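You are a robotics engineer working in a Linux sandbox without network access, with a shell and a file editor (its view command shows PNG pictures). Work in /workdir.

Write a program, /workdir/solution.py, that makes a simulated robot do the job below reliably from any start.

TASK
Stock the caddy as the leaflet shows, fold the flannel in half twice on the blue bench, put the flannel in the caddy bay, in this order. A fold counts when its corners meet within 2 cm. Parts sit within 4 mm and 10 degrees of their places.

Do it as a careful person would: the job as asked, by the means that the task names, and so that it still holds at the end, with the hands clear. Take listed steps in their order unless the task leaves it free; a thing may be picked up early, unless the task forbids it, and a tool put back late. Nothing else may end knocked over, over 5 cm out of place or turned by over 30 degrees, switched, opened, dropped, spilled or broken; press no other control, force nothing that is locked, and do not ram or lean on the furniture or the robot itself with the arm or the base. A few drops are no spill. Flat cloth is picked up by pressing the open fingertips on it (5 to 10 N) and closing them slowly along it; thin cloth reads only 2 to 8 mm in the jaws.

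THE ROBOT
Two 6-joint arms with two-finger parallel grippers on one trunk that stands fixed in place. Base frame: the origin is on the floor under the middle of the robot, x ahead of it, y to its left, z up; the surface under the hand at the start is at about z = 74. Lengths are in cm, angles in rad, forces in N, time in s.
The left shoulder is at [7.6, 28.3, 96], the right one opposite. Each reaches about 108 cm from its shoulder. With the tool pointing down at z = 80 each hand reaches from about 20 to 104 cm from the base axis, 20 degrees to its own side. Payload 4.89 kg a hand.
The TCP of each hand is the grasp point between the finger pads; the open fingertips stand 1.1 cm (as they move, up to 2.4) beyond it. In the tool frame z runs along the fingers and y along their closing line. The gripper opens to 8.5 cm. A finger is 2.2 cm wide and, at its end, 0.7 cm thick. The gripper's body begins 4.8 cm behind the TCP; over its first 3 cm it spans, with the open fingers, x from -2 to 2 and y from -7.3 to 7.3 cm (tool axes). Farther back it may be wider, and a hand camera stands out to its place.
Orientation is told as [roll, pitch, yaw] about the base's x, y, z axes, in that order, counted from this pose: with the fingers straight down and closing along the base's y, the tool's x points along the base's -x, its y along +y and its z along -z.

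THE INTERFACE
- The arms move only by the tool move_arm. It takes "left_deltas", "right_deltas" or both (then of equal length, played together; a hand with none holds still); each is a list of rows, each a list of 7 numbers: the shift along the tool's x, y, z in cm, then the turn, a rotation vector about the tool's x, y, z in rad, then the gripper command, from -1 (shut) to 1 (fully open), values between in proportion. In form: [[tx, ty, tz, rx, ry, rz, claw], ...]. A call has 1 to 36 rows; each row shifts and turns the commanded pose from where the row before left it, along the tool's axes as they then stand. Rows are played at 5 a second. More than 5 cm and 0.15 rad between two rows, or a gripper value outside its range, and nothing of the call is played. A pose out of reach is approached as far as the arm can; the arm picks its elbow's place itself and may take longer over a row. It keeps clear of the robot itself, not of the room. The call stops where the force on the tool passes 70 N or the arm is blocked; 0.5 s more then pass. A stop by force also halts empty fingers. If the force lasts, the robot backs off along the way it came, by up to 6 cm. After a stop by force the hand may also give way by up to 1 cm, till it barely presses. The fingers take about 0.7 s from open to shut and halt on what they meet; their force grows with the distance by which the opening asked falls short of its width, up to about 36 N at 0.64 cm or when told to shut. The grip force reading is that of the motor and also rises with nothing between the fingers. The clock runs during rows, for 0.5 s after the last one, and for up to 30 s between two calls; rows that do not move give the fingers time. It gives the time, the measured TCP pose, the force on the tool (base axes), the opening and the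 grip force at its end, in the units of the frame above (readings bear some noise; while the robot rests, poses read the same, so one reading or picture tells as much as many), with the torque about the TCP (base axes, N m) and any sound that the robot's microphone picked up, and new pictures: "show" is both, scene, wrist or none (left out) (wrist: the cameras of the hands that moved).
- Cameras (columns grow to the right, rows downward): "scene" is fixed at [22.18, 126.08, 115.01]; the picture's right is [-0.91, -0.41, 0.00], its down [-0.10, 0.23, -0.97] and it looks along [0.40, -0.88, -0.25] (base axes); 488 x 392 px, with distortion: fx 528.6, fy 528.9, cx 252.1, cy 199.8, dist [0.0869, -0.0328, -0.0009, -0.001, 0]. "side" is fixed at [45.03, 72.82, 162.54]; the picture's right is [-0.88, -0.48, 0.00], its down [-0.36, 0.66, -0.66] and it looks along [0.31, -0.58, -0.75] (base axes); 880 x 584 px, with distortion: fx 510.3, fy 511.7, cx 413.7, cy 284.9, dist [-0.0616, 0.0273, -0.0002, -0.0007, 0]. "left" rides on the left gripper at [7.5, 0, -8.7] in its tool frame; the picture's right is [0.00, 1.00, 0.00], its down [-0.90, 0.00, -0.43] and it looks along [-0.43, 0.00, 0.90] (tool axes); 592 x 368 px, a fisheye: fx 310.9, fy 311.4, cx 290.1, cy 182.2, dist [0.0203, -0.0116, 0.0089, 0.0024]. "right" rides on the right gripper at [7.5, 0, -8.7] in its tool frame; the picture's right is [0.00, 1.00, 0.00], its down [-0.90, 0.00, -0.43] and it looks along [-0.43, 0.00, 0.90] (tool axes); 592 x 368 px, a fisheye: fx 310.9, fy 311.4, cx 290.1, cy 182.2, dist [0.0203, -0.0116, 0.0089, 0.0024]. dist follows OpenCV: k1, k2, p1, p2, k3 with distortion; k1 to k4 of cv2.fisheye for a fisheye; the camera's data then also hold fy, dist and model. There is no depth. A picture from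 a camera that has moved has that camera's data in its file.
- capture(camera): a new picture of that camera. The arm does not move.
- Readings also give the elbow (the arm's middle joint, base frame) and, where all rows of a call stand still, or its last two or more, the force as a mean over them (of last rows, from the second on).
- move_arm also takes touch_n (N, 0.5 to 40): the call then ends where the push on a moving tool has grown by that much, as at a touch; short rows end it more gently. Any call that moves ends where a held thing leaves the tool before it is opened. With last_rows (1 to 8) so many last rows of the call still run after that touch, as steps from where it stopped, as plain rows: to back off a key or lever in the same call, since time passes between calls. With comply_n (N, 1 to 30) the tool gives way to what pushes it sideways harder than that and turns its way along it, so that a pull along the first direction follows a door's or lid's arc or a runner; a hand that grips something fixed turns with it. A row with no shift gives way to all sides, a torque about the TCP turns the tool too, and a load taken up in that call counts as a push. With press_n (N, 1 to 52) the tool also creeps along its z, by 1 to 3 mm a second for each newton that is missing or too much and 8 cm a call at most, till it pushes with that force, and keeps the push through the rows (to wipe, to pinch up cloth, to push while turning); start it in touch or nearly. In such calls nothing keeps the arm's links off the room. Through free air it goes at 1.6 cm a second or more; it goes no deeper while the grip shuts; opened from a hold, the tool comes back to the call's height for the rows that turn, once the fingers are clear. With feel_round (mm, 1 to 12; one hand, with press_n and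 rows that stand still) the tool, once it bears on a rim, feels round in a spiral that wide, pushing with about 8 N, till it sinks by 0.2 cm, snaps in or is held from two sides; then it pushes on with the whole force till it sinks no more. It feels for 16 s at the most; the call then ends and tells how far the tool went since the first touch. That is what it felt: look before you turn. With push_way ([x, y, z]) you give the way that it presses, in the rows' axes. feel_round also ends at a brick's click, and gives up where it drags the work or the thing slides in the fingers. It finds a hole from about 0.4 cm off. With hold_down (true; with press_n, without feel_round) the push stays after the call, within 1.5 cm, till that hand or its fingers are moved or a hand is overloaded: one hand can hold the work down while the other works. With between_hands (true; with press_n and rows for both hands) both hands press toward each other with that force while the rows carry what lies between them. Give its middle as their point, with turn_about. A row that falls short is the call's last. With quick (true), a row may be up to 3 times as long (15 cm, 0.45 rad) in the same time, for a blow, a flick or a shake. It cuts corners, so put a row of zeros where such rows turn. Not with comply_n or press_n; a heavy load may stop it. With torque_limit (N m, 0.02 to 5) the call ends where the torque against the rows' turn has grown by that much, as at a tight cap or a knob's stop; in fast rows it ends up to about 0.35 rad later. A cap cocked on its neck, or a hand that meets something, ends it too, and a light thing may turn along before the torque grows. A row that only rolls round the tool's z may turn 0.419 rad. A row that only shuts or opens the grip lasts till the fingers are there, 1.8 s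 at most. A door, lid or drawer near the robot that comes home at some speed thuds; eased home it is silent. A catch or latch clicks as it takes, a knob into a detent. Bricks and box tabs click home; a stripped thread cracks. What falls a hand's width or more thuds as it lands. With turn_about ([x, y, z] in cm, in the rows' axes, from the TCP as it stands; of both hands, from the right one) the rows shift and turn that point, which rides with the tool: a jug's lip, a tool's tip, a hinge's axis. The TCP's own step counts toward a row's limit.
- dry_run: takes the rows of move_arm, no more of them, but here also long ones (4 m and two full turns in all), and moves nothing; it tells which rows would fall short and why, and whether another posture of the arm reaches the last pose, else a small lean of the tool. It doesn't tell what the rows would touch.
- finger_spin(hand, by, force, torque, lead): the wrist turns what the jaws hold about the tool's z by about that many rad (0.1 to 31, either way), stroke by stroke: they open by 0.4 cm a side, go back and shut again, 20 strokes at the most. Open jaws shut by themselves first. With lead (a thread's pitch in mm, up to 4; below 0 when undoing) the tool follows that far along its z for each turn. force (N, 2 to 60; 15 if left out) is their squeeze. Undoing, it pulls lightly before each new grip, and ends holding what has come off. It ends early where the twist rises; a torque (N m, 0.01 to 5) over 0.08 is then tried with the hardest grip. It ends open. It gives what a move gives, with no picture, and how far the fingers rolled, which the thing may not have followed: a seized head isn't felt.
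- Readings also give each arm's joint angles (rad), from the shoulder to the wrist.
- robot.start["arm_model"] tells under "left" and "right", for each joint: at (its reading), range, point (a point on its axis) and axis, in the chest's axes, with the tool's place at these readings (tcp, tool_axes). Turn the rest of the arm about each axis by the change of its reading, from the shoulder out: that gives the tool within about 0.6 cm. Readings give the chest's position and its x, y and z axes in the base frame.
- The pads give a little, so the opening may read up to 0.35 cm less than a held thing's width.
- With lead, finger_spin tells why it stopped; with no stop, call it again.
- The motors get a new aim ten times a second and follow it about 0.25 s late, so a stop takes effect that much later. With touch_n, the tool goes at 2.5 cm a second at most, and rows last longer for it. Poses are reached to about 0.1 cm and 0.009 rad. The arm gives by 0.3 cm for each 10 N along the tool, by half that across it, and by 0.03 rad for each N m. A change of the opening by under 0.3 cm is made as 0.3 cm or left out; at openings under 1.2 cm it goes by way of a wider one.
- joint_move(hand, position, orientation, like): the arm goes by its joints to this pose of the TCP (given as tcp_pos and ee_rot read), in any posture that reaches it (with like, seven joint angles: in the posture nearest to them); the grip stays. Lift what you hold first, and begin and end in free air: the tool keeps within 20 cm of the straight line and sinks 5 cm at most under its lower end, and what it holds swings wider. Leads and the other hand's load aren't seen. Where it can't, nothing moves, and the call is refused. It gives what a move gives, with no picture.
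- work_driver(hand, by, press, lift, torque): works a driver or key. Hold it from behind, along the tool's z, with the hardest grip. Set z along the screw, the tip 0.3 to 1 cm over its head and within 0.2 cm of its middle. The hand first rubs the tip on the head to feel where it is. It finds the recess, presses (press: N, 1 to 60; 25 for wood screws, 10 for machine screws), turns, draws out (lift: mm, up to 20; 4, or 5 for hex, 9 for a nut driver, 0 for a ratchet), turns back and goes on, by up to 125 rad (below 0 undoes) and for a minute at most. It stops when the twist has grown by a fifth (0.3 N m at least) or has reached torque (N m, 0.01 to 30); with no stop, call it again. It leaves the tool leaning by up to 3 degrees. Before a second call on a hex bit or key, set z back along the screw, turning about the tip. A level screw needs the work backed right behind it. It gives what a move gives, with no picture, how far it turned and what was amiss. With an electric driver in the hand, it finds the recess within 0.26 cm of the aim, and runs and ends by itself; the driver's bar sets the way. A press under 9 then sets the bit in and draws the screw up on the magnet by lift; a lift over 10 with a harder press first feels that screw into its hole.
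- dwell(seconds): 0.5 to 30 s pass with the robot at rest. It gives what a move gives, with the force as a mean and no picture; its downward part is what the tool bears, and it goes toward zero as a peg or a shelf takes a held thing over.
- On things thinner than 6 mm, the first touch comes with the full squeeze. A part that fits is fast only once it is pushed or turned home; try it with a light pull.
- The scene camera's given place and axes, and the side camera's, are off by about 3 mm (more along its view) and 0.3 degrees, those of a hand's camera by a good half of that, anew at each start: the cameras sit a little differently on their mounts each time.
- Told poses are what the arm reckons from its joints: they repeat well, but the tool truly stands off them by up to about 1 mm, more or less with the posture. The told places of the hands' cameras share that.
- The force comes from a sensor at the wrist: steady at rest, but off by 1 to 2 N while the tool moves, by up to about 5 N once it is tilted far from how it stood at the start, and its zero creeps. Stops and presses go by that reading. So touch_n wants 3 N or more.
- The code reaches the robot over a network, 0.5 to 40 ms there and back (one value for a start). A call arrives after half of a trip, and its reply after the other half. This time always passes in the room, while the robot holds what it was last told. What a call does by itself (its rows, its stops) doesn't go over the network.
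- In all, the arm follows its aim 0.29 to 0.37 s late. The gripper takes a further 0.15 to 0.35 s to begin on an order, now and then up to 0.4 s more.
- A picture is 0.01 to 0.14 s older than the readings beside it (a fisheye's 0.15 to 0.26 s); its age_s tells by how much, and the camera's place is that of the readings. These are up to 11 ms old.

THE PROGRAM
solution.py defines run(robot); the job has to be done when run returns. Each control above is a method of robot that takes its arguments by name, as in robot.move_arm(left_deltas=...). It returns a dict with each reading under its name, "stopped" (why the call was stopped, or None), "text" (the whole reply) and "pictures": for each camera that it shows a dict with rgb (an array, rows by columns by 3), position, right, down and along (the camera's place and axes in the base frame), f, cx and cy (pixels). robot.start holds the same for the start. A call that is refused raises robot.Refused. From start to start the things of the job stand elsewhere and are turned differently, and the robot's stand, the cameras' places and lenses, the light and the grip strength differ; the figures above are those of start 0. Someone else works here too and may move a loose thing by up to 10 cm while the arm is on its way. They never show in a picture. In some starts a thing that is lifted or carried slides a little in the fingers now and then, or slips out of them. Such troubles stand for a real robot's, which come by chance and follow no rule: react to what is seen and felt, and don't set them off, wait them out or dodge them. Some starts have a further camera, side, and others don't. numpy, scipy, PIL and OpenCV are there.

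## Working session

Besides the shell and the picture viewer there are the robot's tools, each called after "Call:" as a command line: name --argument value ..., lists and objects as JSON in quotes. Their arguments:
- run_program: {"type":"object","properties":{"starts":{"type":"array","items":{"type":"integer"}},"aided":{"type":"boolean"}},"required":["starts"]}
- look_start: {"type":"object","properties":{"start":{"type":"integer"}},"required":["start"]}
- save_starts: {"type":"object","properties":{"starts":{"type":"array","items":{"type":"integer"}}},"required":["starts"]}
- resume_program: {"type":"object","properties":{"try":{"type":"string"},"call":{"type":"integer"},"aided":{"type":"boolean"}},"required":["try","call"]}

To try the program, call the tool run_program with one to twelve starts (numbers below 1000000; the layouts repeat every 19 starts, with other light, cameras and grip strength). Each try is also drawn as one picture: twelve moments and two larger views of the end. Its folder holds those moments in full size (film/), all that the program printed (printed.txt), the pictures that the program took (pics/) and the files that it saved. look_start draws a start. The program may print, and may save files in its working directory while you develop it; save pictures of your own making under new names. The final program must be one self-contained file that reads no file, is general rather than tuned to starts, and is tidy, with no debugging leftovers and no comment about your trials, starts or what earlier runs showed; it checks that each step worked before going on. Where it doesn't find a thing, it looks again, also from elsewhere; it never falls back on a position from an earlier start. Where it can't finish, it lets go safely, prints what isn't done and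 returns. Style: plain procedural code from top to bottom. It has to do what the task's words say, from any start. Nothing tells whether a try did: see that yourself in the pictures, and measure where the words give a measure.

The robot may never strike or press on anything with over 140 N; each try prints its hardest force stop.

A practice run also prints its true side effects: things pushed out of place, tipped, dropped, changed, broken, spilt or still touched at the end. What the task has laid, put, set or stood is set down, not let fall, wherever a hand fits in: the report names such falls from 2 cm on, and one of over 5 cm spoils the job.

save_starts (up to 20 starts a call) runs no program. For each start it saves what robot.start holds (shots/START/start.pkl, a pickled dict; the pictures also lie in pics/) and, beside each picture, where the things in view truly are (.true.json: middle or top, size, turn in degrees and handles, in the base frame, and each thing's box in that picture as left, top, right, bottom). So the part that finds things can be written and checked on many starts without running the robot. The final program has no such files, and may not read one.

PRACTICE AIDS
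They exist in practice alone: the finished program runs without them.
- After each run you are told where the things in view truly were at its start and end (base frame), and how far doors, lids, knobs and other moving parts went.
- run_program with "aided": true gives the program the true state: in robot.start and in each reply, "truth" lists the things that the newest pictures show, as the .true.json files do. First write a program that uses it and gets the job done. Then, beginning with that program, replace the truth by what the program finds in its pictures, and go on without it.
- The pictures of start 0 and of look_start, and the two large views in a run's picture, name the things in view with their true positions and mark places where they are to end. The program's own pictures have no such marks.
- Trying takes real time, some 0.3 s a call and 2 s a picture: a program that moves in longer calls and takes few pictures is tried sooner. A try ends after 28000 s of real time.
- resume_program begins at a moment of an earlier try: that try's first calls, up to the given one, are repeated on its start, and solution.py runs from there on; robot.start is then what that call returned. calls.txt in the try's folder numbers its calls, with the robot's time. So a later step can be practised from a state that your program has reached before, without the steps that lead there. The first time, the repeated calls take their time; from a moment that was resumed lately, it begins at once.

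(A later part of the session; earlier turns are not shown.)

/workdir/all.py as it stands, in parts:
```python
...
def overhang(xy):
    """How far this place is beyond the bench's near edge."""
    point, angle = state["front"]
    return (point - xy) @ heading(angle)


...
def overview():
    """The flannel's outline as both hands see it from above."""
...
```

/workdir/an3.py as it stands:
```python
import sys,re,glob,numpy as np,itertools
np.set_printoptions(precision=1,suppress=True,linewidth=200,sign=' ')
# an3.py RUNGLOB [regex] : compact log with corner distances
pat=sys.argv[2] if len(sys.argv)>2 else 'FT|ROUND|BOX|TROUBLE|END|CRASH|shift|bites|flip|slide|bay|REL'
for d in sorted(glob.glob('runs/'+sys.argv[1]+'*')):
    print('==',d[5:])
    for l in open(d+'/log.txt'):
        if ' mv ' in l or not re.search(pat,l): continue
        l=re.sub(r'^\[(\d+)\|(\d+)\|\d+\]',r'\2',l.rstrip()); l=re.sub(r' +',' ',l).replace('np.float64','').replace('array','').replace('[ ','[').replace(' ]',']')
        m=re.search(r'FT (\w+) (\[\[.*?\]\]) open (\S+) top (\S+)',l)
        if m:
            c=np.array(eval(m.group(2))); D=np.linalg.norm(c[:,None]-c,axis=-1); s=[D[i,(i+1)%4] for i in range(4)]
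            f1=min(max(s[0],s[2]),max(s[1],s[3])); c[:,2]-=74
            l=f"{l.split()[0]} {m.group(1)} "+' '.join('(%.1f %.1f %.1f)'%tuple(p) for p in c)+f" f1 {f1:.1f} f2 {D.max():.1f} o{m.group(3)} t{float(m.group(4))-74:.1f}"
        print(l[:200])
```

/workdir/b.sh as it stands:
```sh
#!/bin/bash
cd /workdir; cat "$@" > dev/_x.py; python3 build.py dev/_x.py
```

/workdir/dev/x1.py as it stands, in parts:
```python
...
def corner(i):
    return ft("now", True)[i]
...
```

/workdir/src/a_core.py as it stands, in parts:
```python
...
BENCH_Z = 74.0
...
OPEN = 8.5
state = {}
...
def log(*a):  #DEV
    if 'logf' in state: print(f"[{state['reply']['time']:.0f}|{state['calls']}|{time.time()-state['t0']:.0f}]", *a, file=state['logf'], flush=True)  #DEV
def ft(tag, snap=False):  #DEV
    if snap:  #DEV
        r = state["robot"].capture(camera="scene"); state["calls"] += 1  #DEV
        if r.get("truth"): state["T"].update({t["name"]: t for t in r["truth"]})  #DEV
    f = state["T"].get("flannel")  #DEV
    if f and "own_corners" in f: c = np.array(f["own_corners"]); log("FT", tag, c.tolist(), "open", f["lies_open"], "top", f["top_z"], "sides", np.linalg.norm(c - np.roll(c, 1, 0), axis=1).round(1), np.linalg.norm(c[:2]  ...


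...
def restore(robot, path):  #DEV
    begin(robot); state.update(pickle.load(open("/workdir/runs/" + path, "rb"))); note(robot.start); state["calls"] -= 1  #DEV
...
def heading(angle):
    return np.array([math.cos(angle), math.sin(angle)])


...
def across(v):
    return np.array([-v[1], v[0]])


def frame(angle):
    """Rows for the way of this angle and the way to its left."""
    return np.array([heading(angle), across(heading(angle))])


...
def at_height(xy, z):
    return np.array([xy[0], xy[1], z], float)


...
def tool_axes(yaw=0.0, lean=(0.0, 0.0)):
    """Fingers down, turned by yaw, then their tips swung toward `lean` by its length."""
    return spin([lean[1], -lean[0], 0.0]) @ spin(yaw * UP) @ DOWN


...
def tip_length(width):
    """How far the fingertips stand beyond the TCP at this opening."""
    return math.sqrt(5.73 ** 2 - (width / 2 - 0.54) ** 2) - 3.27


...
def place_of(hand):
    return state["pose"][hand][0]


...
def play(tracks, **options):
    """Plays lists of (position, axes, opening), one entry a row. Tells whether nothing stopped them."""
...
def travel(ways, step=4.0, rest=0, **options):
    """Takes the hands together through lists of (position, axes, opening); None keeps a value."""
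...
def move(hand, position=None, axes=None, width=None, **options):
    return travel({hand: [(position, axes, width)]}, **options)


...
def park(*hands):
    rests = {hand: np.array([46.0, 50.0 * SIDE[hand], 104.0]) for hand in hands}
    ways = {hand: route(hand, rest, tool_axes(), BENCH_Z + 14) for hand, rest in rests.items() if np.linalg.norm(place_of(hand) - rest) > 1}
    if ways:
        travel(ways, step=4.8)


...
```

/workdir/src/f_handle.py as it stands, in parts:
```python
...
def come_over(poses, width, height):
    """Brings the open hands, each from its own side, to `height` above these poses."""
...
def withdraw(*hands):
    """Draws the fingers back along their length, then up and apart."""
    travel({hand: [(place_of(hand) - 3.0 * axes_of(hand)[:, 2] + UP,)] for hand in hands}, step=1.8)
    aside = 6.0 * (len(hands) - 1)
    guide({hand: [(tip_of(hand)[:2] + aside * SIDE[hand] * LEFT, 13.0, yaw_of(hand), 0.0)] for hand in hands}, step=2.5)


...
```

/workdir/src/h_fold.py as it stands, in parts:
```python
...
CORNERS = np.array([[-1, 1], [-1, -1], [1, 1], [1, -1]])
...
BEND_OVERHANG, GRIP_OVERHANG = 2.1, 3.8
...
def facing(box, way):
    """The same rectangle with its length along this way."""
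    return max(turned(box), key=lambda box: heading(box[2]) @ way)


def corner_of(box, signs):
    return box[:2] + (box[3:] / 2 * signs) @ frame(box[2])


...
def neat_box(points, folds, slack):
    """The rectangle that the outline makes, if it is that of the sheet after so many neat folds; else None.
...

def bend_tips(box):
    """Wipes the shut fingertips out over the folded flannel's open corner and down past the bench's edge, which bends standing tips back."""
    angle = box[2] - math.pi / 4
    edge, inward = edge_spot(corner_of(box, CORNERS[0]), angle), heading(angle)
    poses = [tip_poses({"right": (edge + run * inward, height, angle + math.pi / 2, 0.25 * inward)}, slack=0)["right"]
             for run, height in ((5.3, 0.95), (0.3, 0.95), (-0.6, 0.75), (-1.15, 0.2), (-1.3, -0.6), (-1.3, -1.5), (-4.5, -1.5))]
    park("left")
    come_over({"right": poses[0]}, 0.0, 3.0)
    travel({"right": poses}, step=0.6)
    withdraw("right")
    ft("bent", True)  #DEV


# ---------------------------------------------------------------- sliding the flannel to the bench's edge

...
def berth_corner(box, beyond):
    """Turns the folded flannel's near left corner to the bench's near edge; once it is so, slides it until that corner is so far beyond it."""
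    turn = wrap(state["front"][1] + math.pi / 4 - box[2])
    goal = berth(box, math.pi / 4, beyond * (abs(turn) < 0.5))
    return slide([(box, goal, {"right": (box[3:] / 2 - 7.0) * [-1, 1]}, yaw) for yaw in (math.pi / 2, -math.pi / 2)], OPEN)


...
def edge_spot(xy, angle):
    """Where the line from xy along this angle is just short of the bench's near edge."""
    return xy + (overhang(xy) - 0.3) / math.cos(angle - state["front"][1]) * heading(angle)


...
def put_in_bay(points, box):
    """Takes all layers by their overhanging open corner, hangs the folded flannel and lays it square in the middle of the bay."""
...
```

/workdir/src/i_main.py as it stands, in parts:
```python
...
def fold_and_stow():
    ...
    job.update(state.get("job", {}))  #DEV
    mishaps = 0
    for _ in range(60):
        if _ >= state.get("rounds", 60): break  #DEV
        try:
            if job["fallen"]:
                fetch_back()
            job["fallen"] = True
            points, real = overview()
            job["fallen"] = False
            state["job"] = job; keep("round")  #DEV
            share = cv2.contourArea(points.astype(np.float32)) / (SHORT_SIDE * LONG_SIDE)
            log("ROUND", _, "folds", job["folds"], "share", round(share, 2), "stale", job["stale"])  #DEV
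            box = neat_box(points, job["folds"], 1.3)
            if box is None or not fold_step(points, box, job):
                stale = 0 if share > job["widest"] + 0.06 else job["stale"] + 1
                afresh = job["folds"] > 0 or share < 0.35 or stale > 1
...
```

Call:
run_program --starts '[96,97,98,99,101,102,107,108]' --aided true

```text
start 96: the program ran to its end; ended at 1516 s after 781 calls; force stops 0; side effects: none; picture: runs/049_start96/film.png
truly, at the start (base frame, cm): cream jar middle [62.1, 40.6, 76.3], turned -107.0 degrees; welt brush middle [63.0, 31.6, 75.9], turned -71.0 degrees; suede eraser middle [87.3, 38.1, 75.7], turned -105.0 degrees; white dauber middle [64.5, 19.8, 76.9], turned 90.0 degrees; red dauber middle [76.9, 3.0, 76.9], turned 136.0 degrees; flannel middle [87.3, 19.4, 76.3], its own corners [[94.9, 27.5, 76.5], [90.5, 17.7, 74.1], [92.4, 9.9, 77.1], [80.1, 23.9, 74.1]], 26% lying open; blue bench top [89.7, -4.7, 74.0], turned -90.0 degrees; caddy bay top [81.2, -38.2, 74.5], turned -90.0 degrees; dauber block middle [62.2, 12.3, 75.0], turned -90.0 degrees; laces middle [67.2, 71.5, 74.9], turned -85.0 degrees; nail tin middle [77.2, 71.5, 74.8], turned -90.0 degrees; shine caddy middle [77.4, -38.2, 75.5], turned -90.0 degrees; spool middle [87.7, 71.5, 75.1], turned -90.0 degrees
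truly, at the end (base frame, cm): cream jar middle [66.0, -30.4, 76.8], turned -61.0 degrees; welt brush middle [67.9, -39.2, 76.4], turned -90.0 degrees; suede eraser middle [63.9, -39.3, 76.2], turned -90.0 degrees; white dauber middle [64.0, -46.8, 77.3], turned 60.0 degrees; red dauber middle [67.9, -46.8, 77.3], turned 121.0 degrees; flannel middle [77.5, 1.2, 74.3], its own corners [[60.0, -12.3, 74.7], [88.8, -16.7, 74.7], [93.5, 15.1, 74.4], [67.1, 20.2, 74.1]], 94% lying open; blue bench top [89.7, -4.7, 74.0], turned -90.0 degrees; caddy bay top [81.2, -38.2, 74.5], turned -90.0 degrees; shine caddy middle [77.4, -38.2, 75.5], turned -90.0 degrees
Not done: folding the flannel and putting it in the bay (the flannel is not folded).

start 97: the program ran to its end; ended at 1316 s after 724 calls; force stops 0; side effects: none; picture: runs/049_start97/film.png
truly, at the start (base frame, cm): cream jar middle [74.0, 41.1, 76.3], turned -98.0 degrees; welt brush middle [63.6, 42.3, 75.9], turned 80.0 degrees; suede eraser middle [84.0, 29.5, 75.7], turned 106.0 degrees; white dauber middle [64.5, 23.6, 76.9], turned -138.0 degrees; red dauber middle [72.5, 29.5, 76.9], turned 75.0 degrees; flannel middle [85.1, 15.5, 75.8], its own corners [[93.5, 23.2, 75.6], [88.7, 13.6, 74.1], [84.8, 4.0, 79.2], [77.6, 22.0, 74.1]], 28% lying open; blue bench top [89.7, -9.7, 74.0], turned -90.0 degrees; caddy bay top [81.2, -43.2, 74.5], turned -90.0 degrees; dauber block middle [62.2, 7.3, 75.0], turned -90.0 degrees; laces middle [67.2, 66.5, 74.9], turned -85.0 degrees; nail tin middle [77.2, 66.5, 74.8], turned -90.0 degrees
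truly, at the end (base frame, cm): cream jar middle [65.9, -35.5, 76.8], turned -26.0 degrees; welt brush middle [67.7, -44.4, 76.4], turned -90.0 degrees; suede eraser middle [64.0, -44.4, 76.2], turned 90.0 degrees; white dauber middle [64.0, -51.7, 77.3], turned -137.0 degrees; red dauber middle [67.8, -51.8, 77.3], turned 19.0 degrees; flannel middle [81.6, -42.3, 75.0], its own corners [[74.1, -36.0, 74.6], [74.1, -36.5, 74.8], [73.4, -34.9, 74.7], [74.7, -35.0, 76.4]], 27% lying open; blue bench top [89.7, -9.7, 74.0], turned -90.0 degrees; caddy bay top [81.2, -43.2, 74.5], turned -90.0 degrees; shine caddy middle [77.4, -43.2, 75.5], turned -90.0 degrees

start 98: the program ran to its end; ended at 900 s after 516 calls; force stops 0; side effects: none; picture: runs/049_start98/film.png
truly, at the start (base frame, cm): cream jar middle [83.5, 7.5, 76.3], turned 99.0 degrees; welt brush middle [75.2, 29.7, 75.9], turned -81.0 degrees; suede eraser middle [92.1, 49.5, 75.7], turned -81.0 degrees; white dauber middle [68.5, 35.9, 76.9], turned -30.0 degrees; red dauber middle [73.5, 3.4, 76.9], turned 169.0 degrees; flannel middle [94.5, 20.1, 76.0], its own corners [[104.7, 25.0, 75.9], [98.3, 17.6, 74.1], [93.8, 11.4, 78.2], [89.0, 27.5, 74.1]], 26% lying open; blue bench top [94.7, -4.7, 74.0], turned -90.0 degrees; caddy bay top [86.2, -38.2, 74.5], turned -90.0 degrees; shine caddy middle [82.4, -38.2, 75.5], turned -90.0 degrees; dauber block middle [67.2, 12.3, 75.0], turned -90.0 degrees
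truly, at the end (base frame, cm): cream jar middle [70.8, -30.3, 76.8], turned 157.0 degrees; welt brush middle [72.7, -39.3, 76.4], turned -90.0 degrees; suede eraser middle [68.9, -39.2, 76.2], turned -90.0 degrees; white dauber middle [69.0, -46.8, 77.3], turned -46.0 degrees; red dauber middle [72.8, -46.8, 77.3], turned 155.0 degrees; flannel middle [86.1, -37.2, 74.9], its own corners [[78.9, -29.5, 75.1], [77.9, -30.3, 75.2], [77.8, -30.3, 74.6], [78.7, -30.3, 75.5]], 27% lying open; blue bench top [94.7, -4.7, 74.0], turned -90.0 degrees; caddy bay top [86.2, -38.2, 74.5], turned -90.0 degrees; laces middle [72.2, 71.5, 74.9], turned -85.0 degrees
truly, parts that move: spares box inner wall turns from 90 (shut) to 0 (open) degrees: -0 at the start, -0 to -0 on the way, -0 at the end

start 99: the program ran to its end; ended at 1000 s after 558 calls; force stops 0; side effects: none; picture: runs/049_start99/film.png
truly, at the start (base frame, cm): cream jar middle [60.6, 37.2, 76.3], turned -109.0 degrees; welt brush middle [63.4, 51.7, 75.9], turned 100.0 degrees; suede eraser middle [59.9, 30.1, 75.7], turned -11.0 degrees; white dauber middle [54.0, 32.8, 76.9], turned 168.0 degrees; red dauber middle [69.7, 10.2, 76.9], turned -156.0 degrees; flannel middle [80.0, 24.9, 75.9], its own corners [[85.8, 33.2, 74.2], [84.4, 22.4, 74.1], [79.9, 13.1, 77.9], [73.2, 30.7, 74.1]], 31% lying open; blue bench top [84.7, 0.3, 74.0], turned -90.0 degrees; caddy bay top [76.2, -33.2, 74.5], turned -90.0 degrees; dauber block middle [57.2, 17.3, 75.0], turned -90.0 degrees; laces middle [62.2, 76.5, 74.9], turned -85.0 degrees; shine caddy middle [72.4, -33.2, 75.5], turned -90.0 degrees; nail tin middle [72.2, 76.5, 74.8], turned -90.0 degrees; spool middle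 [82.7, 76.5, 75.1], turned -90.0 degrees
truly, at the end (base frame, cm): cream jar middle [60.9, -25.5, 76.8], turned -47.0 degrees; welt brush middle [62.7, -34.5, 76.4], turned 90.0 degrees; suede eraser middle [59.0, -34.4, 76.2], turned -90.0 degrees; white dauber middle [59.0, -41.8, 77.3], turned 139.0 degrees; red dauber middle [62.9, -41.9, 77.3], turned -170.0 degrees; flannel middle [75.4, -33.0, 74.9], its own corners [[67.6, -25.9, 74.8], [67.9, -25.8, 74.9], [68.0, -25.6, 75.3], [68.0, -26.0, 74.6]], 26% lying open; blue bench top [84.7, 0.3, 74.0], turned -90.0 degrees; caddy bay top [76.2, -33.2, 74.5], turned -90.0 degrees; dauber block middle [57.2, 17.2, 75.0], turned -90.0 degrees; shine caddy middle [72.4, -33.2, 75.5], turned -90.0 degrees

start 101: the program ran to its end; ended at 1453 s after 757 calls; force stops 0; side effects: none; picture: runs/049_start101/film.png
truly, at the start (base frame, cm): cream jar middle [61.9, 23.5, 76.3], turned 81.0 degrees; welt brush middle [71.7, 7.5, 75.9], turned -86.0 degrees; suede eraser middle [69.4, 33.1, 75.7], turned -92.0 degrees; white dauber middle [57.4, 17.6, 76.9], turned -110.0 degrees; red dauber middle [72.5, 24.5, 76.9], turned 42.0 degrees; flannel middle [87.5, 13.2, 76.1], its own corners [[98.3, 15.6, 75.4], [91.2, 10.2, 74.1], [84.6, 0.2, 74.1], [81.8, 19.6, 74.1]], 26% lying open; blue bench top [89.7, -9.7, 74.0], turned -90.0 degrees; caddy bay top [81.2, -43.2, 74.5], turned -90.0 degrees; dauber block middle [62.2, 7.3, 75.0], turned -90.0 degrees; shine caddy middle [77.4, -43.2, 75.5], turned -90.0 degrees
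truly, at the end (base frame, cm): cream jar middle [65.8, -35.3, 76.8], turned 156.0 degrees; welt brush middle [67.6, -44.4, 76.4], turned -90.0 degrees; suede eraser middle [64.0, -44.4, 76.2], turned -90.0 degrees; white dauber middle [64.0, -51.9, 77.3], turned -125.0 degrees; red dauber middle [67.9, -51.8, 77.3], turned 12.0 degrees; flannel middle [62.1, 0.7, 74.6], its own corners [[51.6, 2.3, 74.4], [52.3, 0.5, 73.9], [51.8, 2.5, 73.1], [52.0, 2.6, 73.4]], 28% lying open; blue bench top [89.7, -9.7, 74.0], turned -90.0 degrees; caddy bay top [81.2, -43.2, 74.5], turned -90.0 degrees; laces middle [67.2, 66.5, 74.9], turned -85.0 degrees; shine caddy middle [77.4, -43.2, 75.5], turned -90.0 degrees
Not done: folding the flannel and putting it in the bay (the flannel is not folded).

start 102: the program ran to its end; ended at 1174 s after 626 calls; force stops 0; side effects: none; picture: runs/049_start102/film.png
truly, at the start (base frame, cm): cream jar middle [71.7, 31.9, 76.3], turned -10.0 degrees; welt brush middle [84.9, 39.0, 75.9], turned 157.0 degrees; suede eraser middle [76.8, 23.5, 75.7], turned 119.0 degrees; white dauber middle [63.7, 17.5, 76.9], turned 159.0 degrees; red dauber middle [74.8, 0.1, 76.9], turned -2.0 degrees; flannel middle [87.9, 21.2, 76.1], its own corners [[97.9, 24.9, 74.1], [88.8, 18.2, 74.1], [86.0, 8.7, 76.6], [83.3, 29.4, 74.1]], 26% lying open; blue bench top [94.7, -9.7, 74.0], turned -90.0 degrees; caddy bay top [86.2, -43.2, 74.5], turned -90.0 degrees; dauber block middle [67.2, 7.3, 75.0], turned -90.0 degrees; shine caddy middle [82.4, -43.2, 75.5], turned -90.0 degrees
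truly, at the end (base frame, cm): cream jar middle [71.1, -35.5, 76.8], turned 64.0 degrees; welt brush middle [72.8, -44.3, 76.4], turned 89.0 degrees; suede eraser middle [69.0, -44.4, 76.2], turned 90.0 degrees; white dauber middle [69.1, -51.7, 77.3], turned 144.0 degrees; red dauber middle [72.9, -51.8, 77.3], turned -36.0 degrees; flannel middle [85.4, -43.4, 75.0], its own corners [[79.0, -36.0, 74.6], [79.2, -36.3, 74.8], [78.0, -35.5, 74.6], [77.7, -36.3, 74.6]], 27% lying open; blue bench top [94.7, -9.7, 74.0], turned -90.0 degrees; caddy bay top [86.2, -43.2, 74.5], turned -90.0 degrees; laces middle [72.2, 66.5, 74.9], turned -85.0 degrees

start 107: the program ran to its end; ended at 1265 s after 662 calls; force stops 0; side effects: none; picture: runs/049_start107/film.png
truly, at the start (base frame, cm): cream jar middle [82.1, 41.7, 76.3], turned -75.0 degrees; welt brush middle [79.6, 30.9, 75.9], turned -62.0 degrees; suede eraser middle [72.0, 43.8, 75.7], turned 2.0 degrees; white dauber middle [87.6, -0.6, 76.9], turned 46.0 degrees; red dauber middle [72.1, 35.3, 76.9], turned -24.0 degrees; flannel middle [95.7, 25.9, 76.2], its own corners [[101.2, 37.0, 74.7], [100.4, 25.5, 74.2], [103.0, 15.5, 76.3], [86.1, 30.2, 74.1]], 28% lying open; blue bench top [99.7, 0.3, 74.0], turned -90.0 degrees; caddy bay top [91.2, -33.2, 74.5], turned -90.0 degrees; dauber block middle [72.2, 17.3, 75.0], turned -90.0 degrees; shine caddy middle [87.4, -33.2, 75.5], turned -90.0 degrees
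truly, at the end (base frame, cm): cream jar middle [76.0, -25.5, 76.8], turned -14.0 degrees; welt brush middle [77.7, -34.2, 76.4], turned -90.0 degrees; suede eraser middle [74.1, -34.5, 76.2], turned -90.0 degrees; white dauber middle [74.0, -41.8, 77.3], turned 16.0 degrees; red dauber middle [77.9, -41.8, 77.3], turned -54.0 degrees; flannel middle [91.3, -32.6, 75.1], its own corners [[83.6, -25.0, 74.7], [84.4, -25.6, 74.8], [84.4, -25.6, 74.6], [83.4, -25.5, 74.8]], 25% lying open; blue bench top [99.7, 0.3, 74.0], turned -90.0 degrees; caddy bay top [91.2, -33.2, 74.5], turned -90.0 degrees; dauber block middle [72.3, 17.3, 75.0], turned -90.0 degrees; shine caddy middle [87.4, -33.2, 75.5], turned -90.0 degrees

start 108: the program ran to its end; ended at 395 s after 279 calls; force stops 0; side effects: none; picture: runs/049_start108/film.png
truly, at the start (base frame, cm): cream jar middle [80.7, 41.8, 76.3], turned 13.0 degrees; welt brush middle [70.9, 20.7, 75.9], turned 7.0 degrees; suede eraser middle [74.4, 44.9, 75.7], turned 68.0 degrees; white dauber middle [77.8, 29.5, 76.9], turned -99.0 degrees; red dauber middle [83.2, -6.0, 76.9], turned 71.0 degrees; flannel middle [98.1, 18.3, 75.9], its own corners [[106.6, 24.9, 74.8], [100.8, 16.2, 74.1], [100.7, 13.9, 75.1], [90.9, 26.4, 74.1]], 26% lying open; blue bench top [99.7, -4.7, 74.0], turned -90.0 degrees; caddy bay top [91.2, -38.2, 74.5], turned -90.0 degrees
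truly, at the end (base frame, cm): cream jar middle [75.9, -30.3, 76.8], turned 135.0 degrees; welt brush middle [77.7, -39.3, 76.4], turned 90.0 degrees; suede eraser middle [74.0, -39.2, 76.2], turned 90.0 degrees; white dauber middle [73.9, -46.8, 77.3], turned -127.0 degrees; red dauber middle [82.9, -30.1, 77.4], turned 69.0 degrees; flannel middle [98.1, 18.3, 75.9], its own corners [[106.6, 24.9, 74.8], [100.8, 16.2, 74.1], [100.7, 13.9, 75.1], [90.9, 26.4, 74.1]], 26% lying open; blue bench top [99.7, -4.7, 74.0], turned -90.0 degrees; caddy bay top [91.2, -38.2, 74.5], turned -90.0 degrees
truly, parts that move: spares box inner wall turns from 90 (shut) to 0 (open) degrees: -0 at the start, -0 to -0 on the way, -0 at the end
Not done: stocking the caddy, folding the flannel and putting it in the bay (the red dauber is not in sight).
```

```bash
cd /workdir; for d in runs/049_start*; do echo "== $d"; python3 an3.py $(basename $d) "FT (bent|END)|TROUBLE|GAVEUP|CRASH|SPREAD|PLAN" | grep -v "^==" | sed -E "s/'//g; s/np\.//g; s/ \[[-0-9. ]+\]$//" | cut -c1-125; done
```

```text
== runs/049_start101
47 TROUBLE the brush is not where it was
223 SPREAD None
249 SPREAD ((19.4), True_, ([4., 4.]))
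257 TROUBLE the flannel slipped out of the fingers
268 SPREAD None
311 SPREAD None
351 SPREAD ((22.1), True_, ([4., 4.]))
389 PLAN 1.82 [0.84 0.13 0.84 0.68]
389 PLAN 1.48 [0.68 0.84 0.13 0.84]
515 bent (53.4 3.5 -0.6) (53.5 3.5 -0.4) (52.5 3.1 -4.6) (52.6 3.2 -2.6) f1 2.0 f2 4.3 o0.3 t2.2
518 SPREAD None
560 SPREAD ((25.0), True_, ([4., 4.]))
598 PLAN 2.42 [0.91 0.34 1.16 0.06]
598 PLAN 1.6 [0.06 1.16 0.34 0.91]
724 bent (52.4 3.7 -0.2) (52.6 3.0 -0.2) (52.6 3.0 -0.6) (52.8 3.1 -0.4) f1 0.7 f2 0.8 o0.27 t1.6
735 GAVEUP the flannel is not folded Traceback (most recent call last):
757 END (51.6 2.3 0.4) (52.3 0.5 -0.1) (51.8 2.5 -0.9) (52.0 2.6 -0.6) f1 2.0 f2 2.2 o0.28 t4.2
== runs/049_start102
248 SPREAD None
289 SPREAD ((19.3), True_, ([4., 4.]))
297 TROUBLE the flannel slipped out of the fingers
310 SPREAD ((21.0), True_, ([4. , 3.9]))
312 TROUBLE the flannel is not where it was
319 SPREAD None
362 SPREAD ((13.7), False, ([4.]))
370 TROUBLE the flannel slipped out of the fingers
384 SPREAD ((17.7), False, ([4.]))
403 SPREAD ((24.4), True_, ([4., 4.]))
441 PLAN 0.61 [0.65 0.07 0.67 0.42]
441 PLAN 0.41 [0.42 0.67 0.07 0.65]
567 bent (57.8 0.7 -2.1) (57.8 0.7 -1.7) (57.4 0.7 -2.8) (57.6 -0.4 -2.4) f1 1.2 f2 1.3 o0.27 t2.3
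626 END (79.0 -36.0 0.6) (79.2 -36.3 0.8) (78.0 -35.5 0.6) (77.7 -36.3 0.6) f1 0.9 f2 1.5 o0.27 t3.1
== runs/049_start107
277 SPREAD None
306 SPREAD ((14.0), False, ([4.]))
317 TROUBLE the flannel slipped out of the fingers
331 SPREAD ((17.3), False, ([4.]))
353 SPREAD None
378 SPREAD ((19.0), True_, ([4., 4.]))
397 SPREAD ((21.3), False, ([4.]))
408 TROUBLE the flannel slipped out of the fingers
422 SPREAD None
447 SPREAD ((19.8), True_, ([4., 4.]))
477 PLAN 1.29 [0.86 0.37 0.24 -0.33]
477 PLAN 0.78 [-0.33 0.24 0.37 0.86]
603 bent (61.8 0.1 -4.2) (62.3 0.3 -3.2) (63.1 0.3 -3.5) (61.7 -0.3 -4.0) f1 0.9 f2 1.6 o0.27 t2.1
662 END (83.6 -25.0 0.7) (84.4 -25.6 0.8) (84.4 -25.6 0.6) (83.4 -25.5 0.8) f1 0.5 f2 1.0 o0.25 t2.7
== runs/049_start108
22 TROUBLE the jar is not where it was
57 TROUBLE the jar slipped out of the fingers
189 TROUBLE the white dauber slipped out of the fingers
234 TROUBLE the red dauber slipped out of the fingers
251 TROUBLE the red dauber slipped out of the fingers
274 TROUBLE the red dauber is not in sight
277 GAVEUP the red dauber is not in sight Traceback (most recent call last):
279 END (106.6 24.9 0.8) (100.8 16.2 0.1) (100.7 13.9 1.1) (90.9 26.4 0.1) f1 15.8 f2 15.9 o0.26 t6.2
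== runs/049_start96
237 SPREAD None
277 SPREAD ((25.0), True_, ([4., 4.]))
296 PLAN 0.16 [0.3 -0.07 0.7 0.18]
296 PLAN 0.13 [0.18 0.7 -0.07 0.3]
422 bent (53.2 -0.5 -5.3) (52.0 0.6 -5.5) (53.3 0.2 -1.2) (53.2 0.3 -0.9) f1 1.6 f2 4.8 o0.28 t3.1
425 SPREAD None
481 SPREAD ((16.0), False, ([4.1]))
500 SPREAD ((25.9), True_, ([4., 4.]))
539 PLAN 2.43 [-0.06 0.57 0.26 1.24]
539 PLAN 9.03 [1.24 0.26 0.57 -0.06]
676 bent (54.0 -3.5 -0.1) (53.5 -2.7 -0.2) (51.7 -2.7 -1.9) (51.2 -3.4 0.3) f1 2.4 f2 3.0 o0.28 t3.7
679 SPREAD None
735 SPREAD ((23.4), True_, ([4., 4.]))
762 GAVEUP the flannel is not folded Traceback (most recent call last):
781 END (60.0 -12.3 0.7) (88.8 -16.7 0.7) (93.5 15.1 0.4) (67.1 20.2 0.1) f1 29.1 f2 43.3 o0.94 t1.6
== runs/049_start97
160 TROUBLE the white dauber slipped out of the fingers
238 TROUBLE the red dauber slipped out of the fingers
255 TROUBLE the red dauber slipped out of the fingers
343 SPREAD None
350 TROUBLE the flannel slipped out of the fingers
357 SPREAD None
397 SPREAD ((18.1), False, ([4.]))
407 TROUBLE the flannel slipped out of the fingers
421 SPREAD ((26.7), False, ([4.]))
443 SPREAD None
469 SPREAD ((21.7), True_, ([4., 4.]))
507 PLAN 22.19 [1.41 -0.12 1.36 2.2]
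507 PLAN 26.48 [2.2 1.36 -0.12 1.41]
507 SPREAD ((25.5), True_, ([4., 4.]))
526 PLAN 0.05 [0.21 0.45 0.28 0.47]
526 PLAN 0.09 [0.47 0.28 0.45 0.21]
652 bent (52.3 0.9 -1.5) (52.4 0.7 -1.1) (51.2 1.2 -2.0) (50.4 1.9 -0.3) f1 2.0 f2 2.5 o0.28 t1.9
724 END (74.1 -36.0 0.6) (74.1 -36.5 0.8) (73.4 -34.9 0.7) (74.7 -35.0 2.4) f1 2.1 f2 2.3 o0.27 t2.5
== runs/049_start98
247 SPREAD None
287 SPREAD ((19.5), False, ([4.]))
320 PLAN 1.11 [0.82 0.23 0.34 0.28]
320 PLAN 0.67 [0.28 0.34 0.23 0.82]
457 bent (57.7 -3.2 0.1) (57.8 -4.8 0.3) (58.0 -4.7 0.1) (58.0 -3.8 0.7) f1 0.9 f2 1.6 o0.27 t2.1
516 END (78.9 -29.5 1.1) (77.9 -30.3 1.2) (77.8 -30.3 0.6) (78.7 -30.3 1.5) f1 0.9 f2 1.4 o0.27 t2.5
== runs/049_start99
256 SPREAD None
314 SPREAD ((19.9), True_, ([4.1, 4.]))
337 SPREAD ((20.8), True_, ([4., 4.]))
375 PLAN 0.0 [0.15 0.08 -0.05 0.36]
375 PLAN 0.0 [0.36 -0.05 0.08 0.15]
501 bent (47.2 -1.7 -1.0) (47.4 -1.7 -0.7) (46.8 -1.5 -0.2) (47.8 -1.8 -0.9) f1 0.8 f2 1.3 o0.26 t1.8
558 END (67.6 -25.9 0.8) (67.9 -25.8 0.9) (68.0 -25.6 1.3) (68.0 -26.0 0.6) f1 0.5 f2 0.8 o0.26 t2.3
```

```bash
cd /workdir; for s in 96 97 98 99 101 102 107; do echo "== $s $(grep -m1 ' front ' runs/049_start$s/log.txt | cut -d' ' -f4-6)"; python3 an3.py 049_start$s "FT (overview|bent)|BOX 2" | grep -B2 -A2 " bent " | sed -E "s/'//g; s/np\.//g; s/overview/ov/; s/ragged/r/" | cut -c1-120; done
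```

```text
== 96 (array([54.88,  0.
416 ov (52.9 0.3 0.4) (54.1 1.6 0.7) (53.5 0.2 0.1) (53.5 0.4 0.2) f1 1.6 f2 1.8 o0.27 t2.1
416 BOX 2 [64.35 0.01 -0.77 16.97 14.84] r 0.38 [0.36 -0.56 0.07 0.56] False
422 bent (53.2 -0.5 -5.3) (52.0 0.6 -5.5) (53.3 0.2 -1.2) (53.2 0.3 -0.9) f1 1.6 f2 4.8 o0.28 t3.1
425 ov (53.2 -0.5 -5.3) (52.0 0.6 -5.5) (53.3 0.2 -1.2) (53.2 0.3 -0.9) f1 1.6 f2 4.8 o0.28 t3.1
425 BOX 2 [60. 1.55 -0.63 17.96 16.3] r 1.64 [2.58 2.8 0.66 0.76] False
--
670 ov (54.4 -3.5 0.1) (53.8 -2.8 0.5) (53.0 -2.9 0.6) (55.0 -3.9 1.9) f1 1.9 f2 2.6 o0.27 t3.0
670 BOX 2 [64.48 -1.94 -0.78 15.24 16.91] r 0.48 [0.63 -0.42 0.28 0.69] False
676 bent (54.0 -3.5 -0.1) (53.5 -2.7 -0.2) (51.7 -2.7 -1.9) (51.2 -3.4 0.3) f1 2.4 f2 3.0 o0.28 t3.7
679 ov (54.0 -3.5 -0.1) (53.5 -2.7 -0.2) (51.7 -2.7 -1.9) (51.2 -3.4 0.3) f1 2.4 f2 3.0 o0.28 t3.7
679 BOX 2 [62.35 -3. 0.74 17.82 16.1] r 0.72 [1.53 1.99 0.76 0.7] False
== 97 (array([54.74,  0.
646 ov (52.9 0.9 0.0) (54.4 0.5 1.1) (52.8 0.9 1.6) (54.2 1.8 2.9) f1 2.1 f2 3.3 o0.27 t2.9
646 BOX 2 [63.93 1.53 0.78 16.72 14.77] r 0.14 [0. 0.35 0.32 0.14] False
652 bent (52.3 0.9 -1.5) (52.4 0.7 -1.1) (51.2 1.2 -2.0) (50.4 1.9 -0.3) f1 2.0 f2 2.5 o0.28 t1.9
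655 ov (52.3 0.9 -1.5) (52.4 0.7 -1.1) (51.2 1.2 -2.0) (50.4 1.9 -0.3) f1 2.0 f2 2.5 o0.28 t1.9
655 BOX 2 [61.51 1.04 0.71 16.95 15.25] r 0.40 [0.68 1.05 0.29 0.11] False
== 98 (array([59.78,  0.
451 ov (58.2 -3.1 0.5) (58.4 -4.8 0.9) (58.3 -4.7 0.1) (60.0 -3.8 1.6) f1 2.2 f2 2.4 o0.27 t2.1
451 BOX 2 [69.3 -3.14 0.78 17.14 14.62] r 0.44 [0.41 0.72 0.39 0.33] False
457 bent (57.7 -3.2 0.1) (57.8 -4.8 0.3) (58.0 -4.7 0.1) (58.0 -3.8 0.7) f1 0.9 f2 1.6 o0.27 t2.1
460 ov (57.7 -3.2 0.1) (57.8 -4.8 0.3) (58.0 -4.7 0.1) (58.0 -3.8 0.7) f1 0.9 f2 1.6 o0.27 t2.1
460 BOX 2 [68.79 -3.1 0.78 16.97 14.73] r 0.45 [0.31 0.65 0.33 0.19] False
== 99 (array([49.86,  0.
495 ov (47.8 -1.8 0.2) (48.3 -1.9 0.4) (48.3 -1.8 0.7) (48.2 -1.9 0.0) f1 0.5 f2 0.7 o0.26 t1.9
495 BOX 2 [59.28 -2.58 0.78 14.77 16.8] r 0.29 [-0.31 0.22 0.41 0.3] False
501 bent (47.2 -1.7 -1.0) (47.4 -1.7 -0.7) (46.8 -1.5 -0.2) (47.8 -1.8 -0.9) f1 0.8 f2 1.3 o0.26 t1.8
504 ov (47.2 -1.7 -1.0) (47.4 -1.7 -0.7) (46.8 -1.5 -0.2) (47.8 -1.8 -0.9) f1 0.8 f2 1.3 o0.26 t1.8
504 BOX 2 [58.01 -2.54 0.77 14.8 16.69] r 0.24 [0.11 0.21 0.45 -0.06] False
== 101 (array([54.65,  0.
509 ov (53.5 3.5 -0.1) (53.7 3.5 0.1) (52.9 4.2 0.4) (55.4 3.4 0.7) f1 2.1 f2 2.6 o0.26 t2.6
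509 BOX 2 [64.04 2.93 -0.78 16.88 14.71] r 0.28 [0.33 -0.2 0.11 0.47] False
515 bent (53.4 3.5 -0.6) (53.5 3.5 -0.4) (52.5 3.1 -4.6) (52.6 3.2 -2.6) f1 2.0 f2 4.3 o0.3 t2.2
518 ov (53.4 3.5 -0.6) (53.5 3.5 -0.4) (52.5 3.1 -4.6) (52.6 3.2 -2.6) f1 2.0 f2 4.3 o0.3 t2.2
518 BOX 2 [60.65 4.2 -0.61 18.51 15.95] r 1.17 [1.23 2.85 0.46 0.66] False
--
718 ov (53.3 3.9 0.3) (53.8 3.1 0.7) (53.0 2.9 0.0) (53.2 3.1 0.2) f1 1.0 f2 1.1 o0.27 t1.7
718 BOX 2 [64.05 2.5 -0.77 16.79 14.68] r 0.29 [0.18 -0.36 0.17 0.35] False
724 bent (52.4 3.7 -0.2) (52.6 3.0 -0.2) (52.6 3.0 -0.6) (52.8 3.1 -0.4) f1 0.7 f2 0.8 o0.27 t1.6
727 ov (52.4 3.7 -0.2) (52.6 3.0 -0.2) (52.6 3.0 -0.6) (52.8 3.1 -0.4) f1 0.7 f2 0.8 o0.27 t1.6
727 BOX 2 [63.22 2.65 -0.76 16.89 14.68] r 0.39 [0.21 -0.03 0.09 0.42] False
== 102 (array([59.87,  0.
561 ov (58.2 0.8 0.1) (58.5 0.7 0.2) (57.9 0.9 0.2) (58.3 -0.1 0.2) f1 0.9 f2 1.1 o0.27 t2.7
561 BOX 2 [69.02 -0.48 0.77 14.77 16.99] r 0.37 [-0.1 0.65 0.46 0.01] False
567 bent (57.8 0.7 -2.1) (57.8 0.7 -1.7) (57.4 0.7 -2.8) (57.6 -0.4 -2.4) f1 1.2 f2 1.3 o0.27 t2.3
570 ov (57.8 0.7 -2.1) (57.8 0.7 -1.7) (57.4 0.7 -2.8) (57.6 -0.4 -2.4) f1 1.2 f2 1.3 o0.27 t2.3
570 BOX 2 [66.52 0.04 -0.76 17.07 15.18] r 0.82 [1. 2.46 0.26 0.43] False
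== 107 (array([64.94,  0.
597 ov (62.9 0.4 0.6) (63.1 0.1 0.5) (63.2 0.1 0.1) (63.9 0.1 0.8) f1 1.0 f2 1.1 o0.27 t1.9
597 BOX 2 [74.33 0.85 0.78 16.82 14.59] r 0.48 [-0.6 0.15 0.13 0.24] False
603 bent (61.8 0.1 -4.2) (62.3 0.3 -3.2) (63.1 0.3 -3.5) (61.7 -0.3 -4.0) f1 0.9 f2 1.6 o0.27 t2.1
606 ov (61.8 0.1 -4.2) (62.3 0.3 -3.2) (63.1 0.3 -3.5) (61.7 -0.3 -4.0) f1 0.9 f2 1.6 o0.27 t2.1
606 BOX 2 [70.11 1.36 0.78 17.14 15.37] r 1.02 [2.71 0.48 1.24 0.26] False
```

```bash
cd /workdir; python3 - <<'EOF'
h='src/h_fold.py'
s=open(h).read()
i=s.index('def bend_tips(box):'); j=s.index('# ---------------------------------------------------------------- sliding')
s=s[:i]+'''def pinned(pin, angle, width, tilt):
    """The pose and opening that have one fingertip at `pin` and the other back along `angle`, lower by this tilt."""
    axes = tool_axes(angle + math.pi / 2, tilt * heading(angle))
    return pin - width / 2 * axes[:, 1] * np.sign(axes[:2, 1] @ heading(angle)) - tip_length(width) * axes[:, 2], axes, width


def bend_tips(box):
    """Bends back the tips that stand up at the folded flannel's overhanging corner.

    One fingertip pins the flannel down, while the other strokes out over the corner and down past the bench's edge.
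    """
    angle = box[2] - math.pi / 4
    pin = at_height(edge_spot(corner_of(box, CORNERS[0]), angle) + 7.1 * heading(angle), BENCH_Z)
    position, axes, width = pinned(pin, angle, 3.1, -0.05)
    park("left")
    come_over({"right": (position, axes)}, width, 3.0)
    move("right", position, axes, step=0.4, touch_n=3.0)
    pin = pin + place_of("right") - position
    stages = [(width, -0.05) for width in (3.1, 3.1, *np.linspace(3.1, OPEN, 22))] + [(OPEN, tilt) for tilt in np.linspace(-0.05, 0.22, 12)]
    ft("pinned", True)  #DEV
    play({"right": [pinned(pin, angle, *stage) for stage in stages]}, press_n=7.0)
    ft("bending", True)  #DEV
    move("right", place_of("right") + at_height(-1.5 * heading(angle), 1.5), step=0.6)
    withdraw("right")
    ft("bent", True)  #DEV


'''+s[j:]
open(h,'w').write(s)
EOF
cat > dev/w2.py <<'EOF'
import traceback
def run(robot):
    restore(robot, "045_start95/s0533.pkl")
    try:
        ways = state["job"]["ways"]
        def packet():
            points, real = overview()
            box = neat_box(points, 2, 1.3)
            return points, facing(box, ways.sum(0) @ frame(-0.75 * math.pi))
        points, box = packet()
        berth_corner(box, BEND_OVERHANG)
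        points, box = packet()
        log("OVERHANG", overhang(corner_of(box, CORNERS[0])), state["front"])
        bend_tips(box)
        points, box = packet()
        log("OVERHANG", overhang(corner_of(box, CORNERS[0])))
        berth_corner(box, GRIP_OVERHANG)
        points, box = packet()
        put_in_bay(points, box)
        ft("END", True)
    except Exception:
        log("CRASH", traceback.format_exc())
EOF
./b.sh dev/w2.py
```

```text
(no output)
```

Call:
resume_program --try "045_start95" --call 533 --aided true

```text
start 95: the program ran to its end; ended at 1066 s after 60 calls; force stops 0; side effects: dauber block was pushed out of place; picture: runs/050_start95/film.png
truly, at the start (base frame, cm): cream jar middle [77.6, 42.9, 76.3], turned -107.0 degrees; welt brush middle [89.7, 31.7, 75.9], turned -58.0 degrees; suede eraser middle [73.2, 13.4, 75.7], turned 69.0 degrees; white dauber middle [62.6, 19.9, 76.9], turned -127.0 degrees; red dauber middle [77.7, 27.4, 76.9], turned 180.0 degrees; flannel middle [91.1, 15.1, 75.8], its own corners [[97.4, 22.6, 74.4], [95.0, 13.3, 74.1], [95.9, 4.3, 76.1], [80.1, 21.1, 74.1]], 28% lying open; blue bench top [94.7, -9.7, 74.0], turned -90.0 degrees; caddy bay top [86.2, -43.2, 74.5], turned -90.0 degrees; dauber block middle [67.2, 7.3, 75.0], turned -90.0 degrees
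truly, at the end (base frame, cm): cream jar middle [70.8, -35.4, 76.8], turned -15.0 degrees; welt brush middle [72.6, -44.5, 76.4], turned -90.0 degrees; suede eraser middle [68.9, -44.3, 76.2], turned 90.0 degrees; white dauber middle [69.0, -51.8, 77.3], turned -142.0 degrees; red dauber middle [72.8, -51.8, 77.3], turned 173.0 degrees; flannel middle [86.0, -42.1, 75.0], its own corners [[77.8, -35.2, 74.9], [79.6, -34.8, 76.7], [77.9, -36.3, 74.6], [78.1, -35.1, 74.6]], 26% lying open; blue bench top [94.7, -9.7, 74.0], turned -90.0 degrees; caddy bay top [86.2, -43.2, 74.5], turned -90.0 degrees; shine caddy middle [82.4, -43.2, 75.5], turned -90.0 degrees; leaflet middle [111.4, -44.8, 87.3], turned -93.0 degrees; dauber block middle [67.3, 37.4, 75.0], turned -90.0 degrees; laces middle [72.2, 66.5, 74.9], turned -85.0 degrees
```

```bash
cd /workdir; grep -E "FT|OVERH|CRASH" runs/050_start95/log.txt | sed -E 's/open 0.*//' | cut -c1-170 | tail -n +4; grep "mv right" runs/050_start95/log.txt | sed -n 8,13p | sed -E 's/ M \[[^]]*\]//' | cut -c1-180
```

```text
[980|547|24] FT overview [[58.1, -3.7, 74.0], [59.9, -2.2, 76.6], [59.1, -4.4, 74.1], [58.6, -3.2, 73.6]] 
[980|547|24] OVERHANG 1.7689862621899564 (array([59.78,  0.  ]), -0.002890559805517928)
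[989|551|32] FT pinned [[58.1, -3.7, 74.0], [60.0, -2.3, 76.6], [59.1, -4.4, 74.1], [58.6, -3.2, 73.6]] 
[997|553|52] FT bending [[58.2, -3.6, 73.4], [58.8, -2.0, 76.6], [59.0, -4.3, 74.1], [58.5, -3.2, 73.5]] 
[1002|557|57] FT bent [[58.0, -3.6, 73.7], [58.6, -2.0, 76.3], [59.0, -4.3, 74.1], [58.4, -3.2, 73.5]] 
[1005|560|61] FT overview [[58.0, -3.6, 73.7], [58.6, -2.0, 76.3], [59.0, -4.3, 74.1], [58.4, -3.2, 73.5]] 
[1005|560|61] OVERHANG 2.0259522454878285
[1015|564|69] FT pressed [[57.9, -3.6, 73.8], [58.8, -2.1, 76.5], [59.0, -4.3, 74.1], [58.4, -3.2, 73.6]] 
[1017|566|74] FT slid [[56.3, -3.6, 73.9], [57.2, -2.0, 76.5], [57.4, -4.3, 73.9], [56.8, -3.2, 73.6]] 
[1023|571|81] FT overview [[56.4, -3.6, 73.6], [56.9, -2.0, 76.2], [57.4, -4.3, 73.6], [57.0, -3.3, 73.3]] 
[1042|579|102] FT gripped [[56.9, -3.5, 77.6], [57.0, -2.0, 77.9], [57.8, -4.4, 76.5], [57.2, -3.2, 77.2]] 
[1047|581|116] FT raised [[72.0, -3.5, 102.3], [72.1, -2.0, 102.5], [72.3, -4.3, 101.0], [72.1, -3.2, 101.8]] 
[1052|583|134] FT hung [[94.0, -51.0, 102.8], [95.1, -50.1, 103.0], [93.7, -51.8, 101.4], [94.3, -50.8, 102.3]] 
[1059|586|160] FT laid [[79.9, -37.1, 79.6], [80.9, -36.2, 79.8], [79.7, -38.0, 78.3], [80.2, -37.0, 79.1]] 
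[1061|588|166] FT opened [[79.5, -36.7, 79.2], [82.1, -36.9, 79.3], [79.2, -37.5, 78.0], [79.7, -36.5, 78.7]] 
[1064|590|174] FT stroked [[77.8, -35.2, 75.0], [79.2, -34.8, 76.6], [77.9, -36.3, 74.6], [78.1, -35.1, 74.6]] 
[1066|593|183] FT END [[77.8, -35.2, 74.9], [79.6, -34.8, 76.7], [77.9, -36.3, 74.6], [78.1, -35.1, 74.6]] 
[987|549|28]    mv right [65.16 -3.43 79.36] err [ 0.02 -0.14 -0.08] 0.006 ypl [ 1.56 -0.05 -0.  ] F [-0.5, -0.1, 1.5] w 3.13 0.0   
[989|550|31]    mv right [65.17 -3.32 76.8 ] err [ 0.03 -0.03  0.36] 0.004 ypl [ 1.57 -0.05 -0.  ] F [-0.7, -0.6, 3.4] w 3.13 0.0 stopped in row 8 (right hand): the force on the to
[997|552|52]    mv right [62.19 -3.25 74.48] err [-0.02  0.06 -0.02] 0.004 ypl [ 1.57  0.22 -0.  ] F [0.5, -0.1, 4.6] w 8.39 1.4  {'press_n': 7.0} 
[999|554|55]    mv right [60.64 -3.27 75.93] err [-0.05 -0.02 -0.05] 0.004 ypl [1.57 0.22 0.  ] F [-0.3, 0.4, 1.4] w 8.32 0.1   
[1000|555|56]    mv right [60.   -3.26 79.8 ] err [ 0.01  0.01 -0.06] 0.000 ypl [1.57 0.22 0.  ] F [-0.1, 0.0, 1.2] w 8.32 0.0   
[1002|556|56]    mv right [60.4  -3.28 89.51] err [-0.12 -0.02  0.11] 0.004 ypl [ 1.57  0.   -0.  ] F [-0.1, 0.1, 1.4] w 8.32 0.1   
```

```bash
cd /workdir; python3 - <<'EOF'
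h='src/h_fold.py'
s=open(h).read()
i=s.index('    angle = box[2] - math.pi / 4\n    pin = '); j=s.index('# ---------------------------------------------------------------- sliding')
s=s[:i]+'''    angle = box[2] - math.pi / 4
    stages = [(width, -0.05) for width in (3.1, 3.1, *np.linspace(3.1, OPEN, 22))] + [(OPEN, tilt) for tilt in np.linspace(-0.05, 0.22, 12)]
    park("left")
    for aside in (-0.8, 0.8):
        pin = at_height(edge_spot(corner_of(box, CORNERS[0]) + aside * across(heading(angle)), angle) + 7.7 * heading(angle), BENCH_Z)
        position, axes, width = pinned(pin, angle, *stages[0])
        come_over({"right": (position, axes)}, width, 3.0)
        move("right", position, axes, step=0.4, touch_n=3.0)
        ft("pinned", True)  #DEV
        play({"right": [pinned(pin + place_of("right") - position, angle, *stage) for stage in stages]}, press_n=7.0)
        ft("bending", True)  #DEV
        travel({"right": [(place_of("right") + at_height(-1.5 * heading(angle), rise),) for rise in (1.5, 7.0)]}, step=1.2)
        ft("bent", True)  #DEV


'''+s[j:]
open(h,'w').write(s)
EOF
./b.sh dev/w2.py
```

```text
(no output)
```

Call:
resume_program --try "045_start95" --call 533 --aided true

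```text
start 95: the program ran to its end; ended at 1079 s after 65 calls; force stops 0; side effects: dauber block was pushed out of place; picture: runs/051_start95/film.png
truly, at the start (base frame, cm): cream jar middle [77.6, 42.9, 76.3], turned -107.0 degrees; welt brush middle [89.7, 31.7, 75.9], turned -58.0 degrees; suede eraser middle [73.2, 13.4, 75.7], turned 69.0 degrees; white dauber middle [62.6, 19.9, 76.9], turned -127.0 degrees; red dauber middle [77.7, 27.4, 76.9], turned 180.0 degrees; flannel middle [91.1, 15.1, 75.8], its own corners [[97.4, 22.6, 74.4], [95.0, 13.3, 74.1], [95.9, 4.3, 76.1], [80.1, 21.1, 74.1]], 28% lying open; blue bench top [94.7, -9.7, 74.0], turned -90.0 degrees; caddy bay top [86.2, -43.2, 74.5], turned -90.0 degrees; dauber block middle [67.2, 7.3, 75.0], turned -90.0 degrees
truly, at the end (base frame, cm): cream jar middle [70.8, -35.4, 76.8], turned -15.0 degrees; welt brush middle [72.6, -44.5, 76.4], turned -90.0 degrees; suede eraser middle [68.9, -44.3, 76.2], turned 90.0 degrees; white dauber middle [69.0, -51.8, 77.3], turned -142.0 degrees; red dauber middle [72.8, -51.8, 77.3], turned 173.0 degrees; flannel middle [85.8, -42.4, 75.0], its own corners [[77.5, -35.4, 74.8], [79.0, -34.9, 76.4], [77.6, -36.4, 74.6], [77.9, -35.4, 74.6]], 26% lying open; blue bench top [94.7, -9.7, 74.0], turned -90.0 degrees; caddy bay top [86.2, -43.2, 74.5], turned -90.0 degrees; shine caddy middle [82.4, -43.2, 75.5], turned -90.0 degrees; leaflet middle [111.4, -44.8, 87.3], turned -93.0 degrees; dauber block middle [67.3, 37.4, 75.0], turned -90.0 degrees; laces middle [72.2, 66.5, 74.9], turned -85.0 degrees
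```

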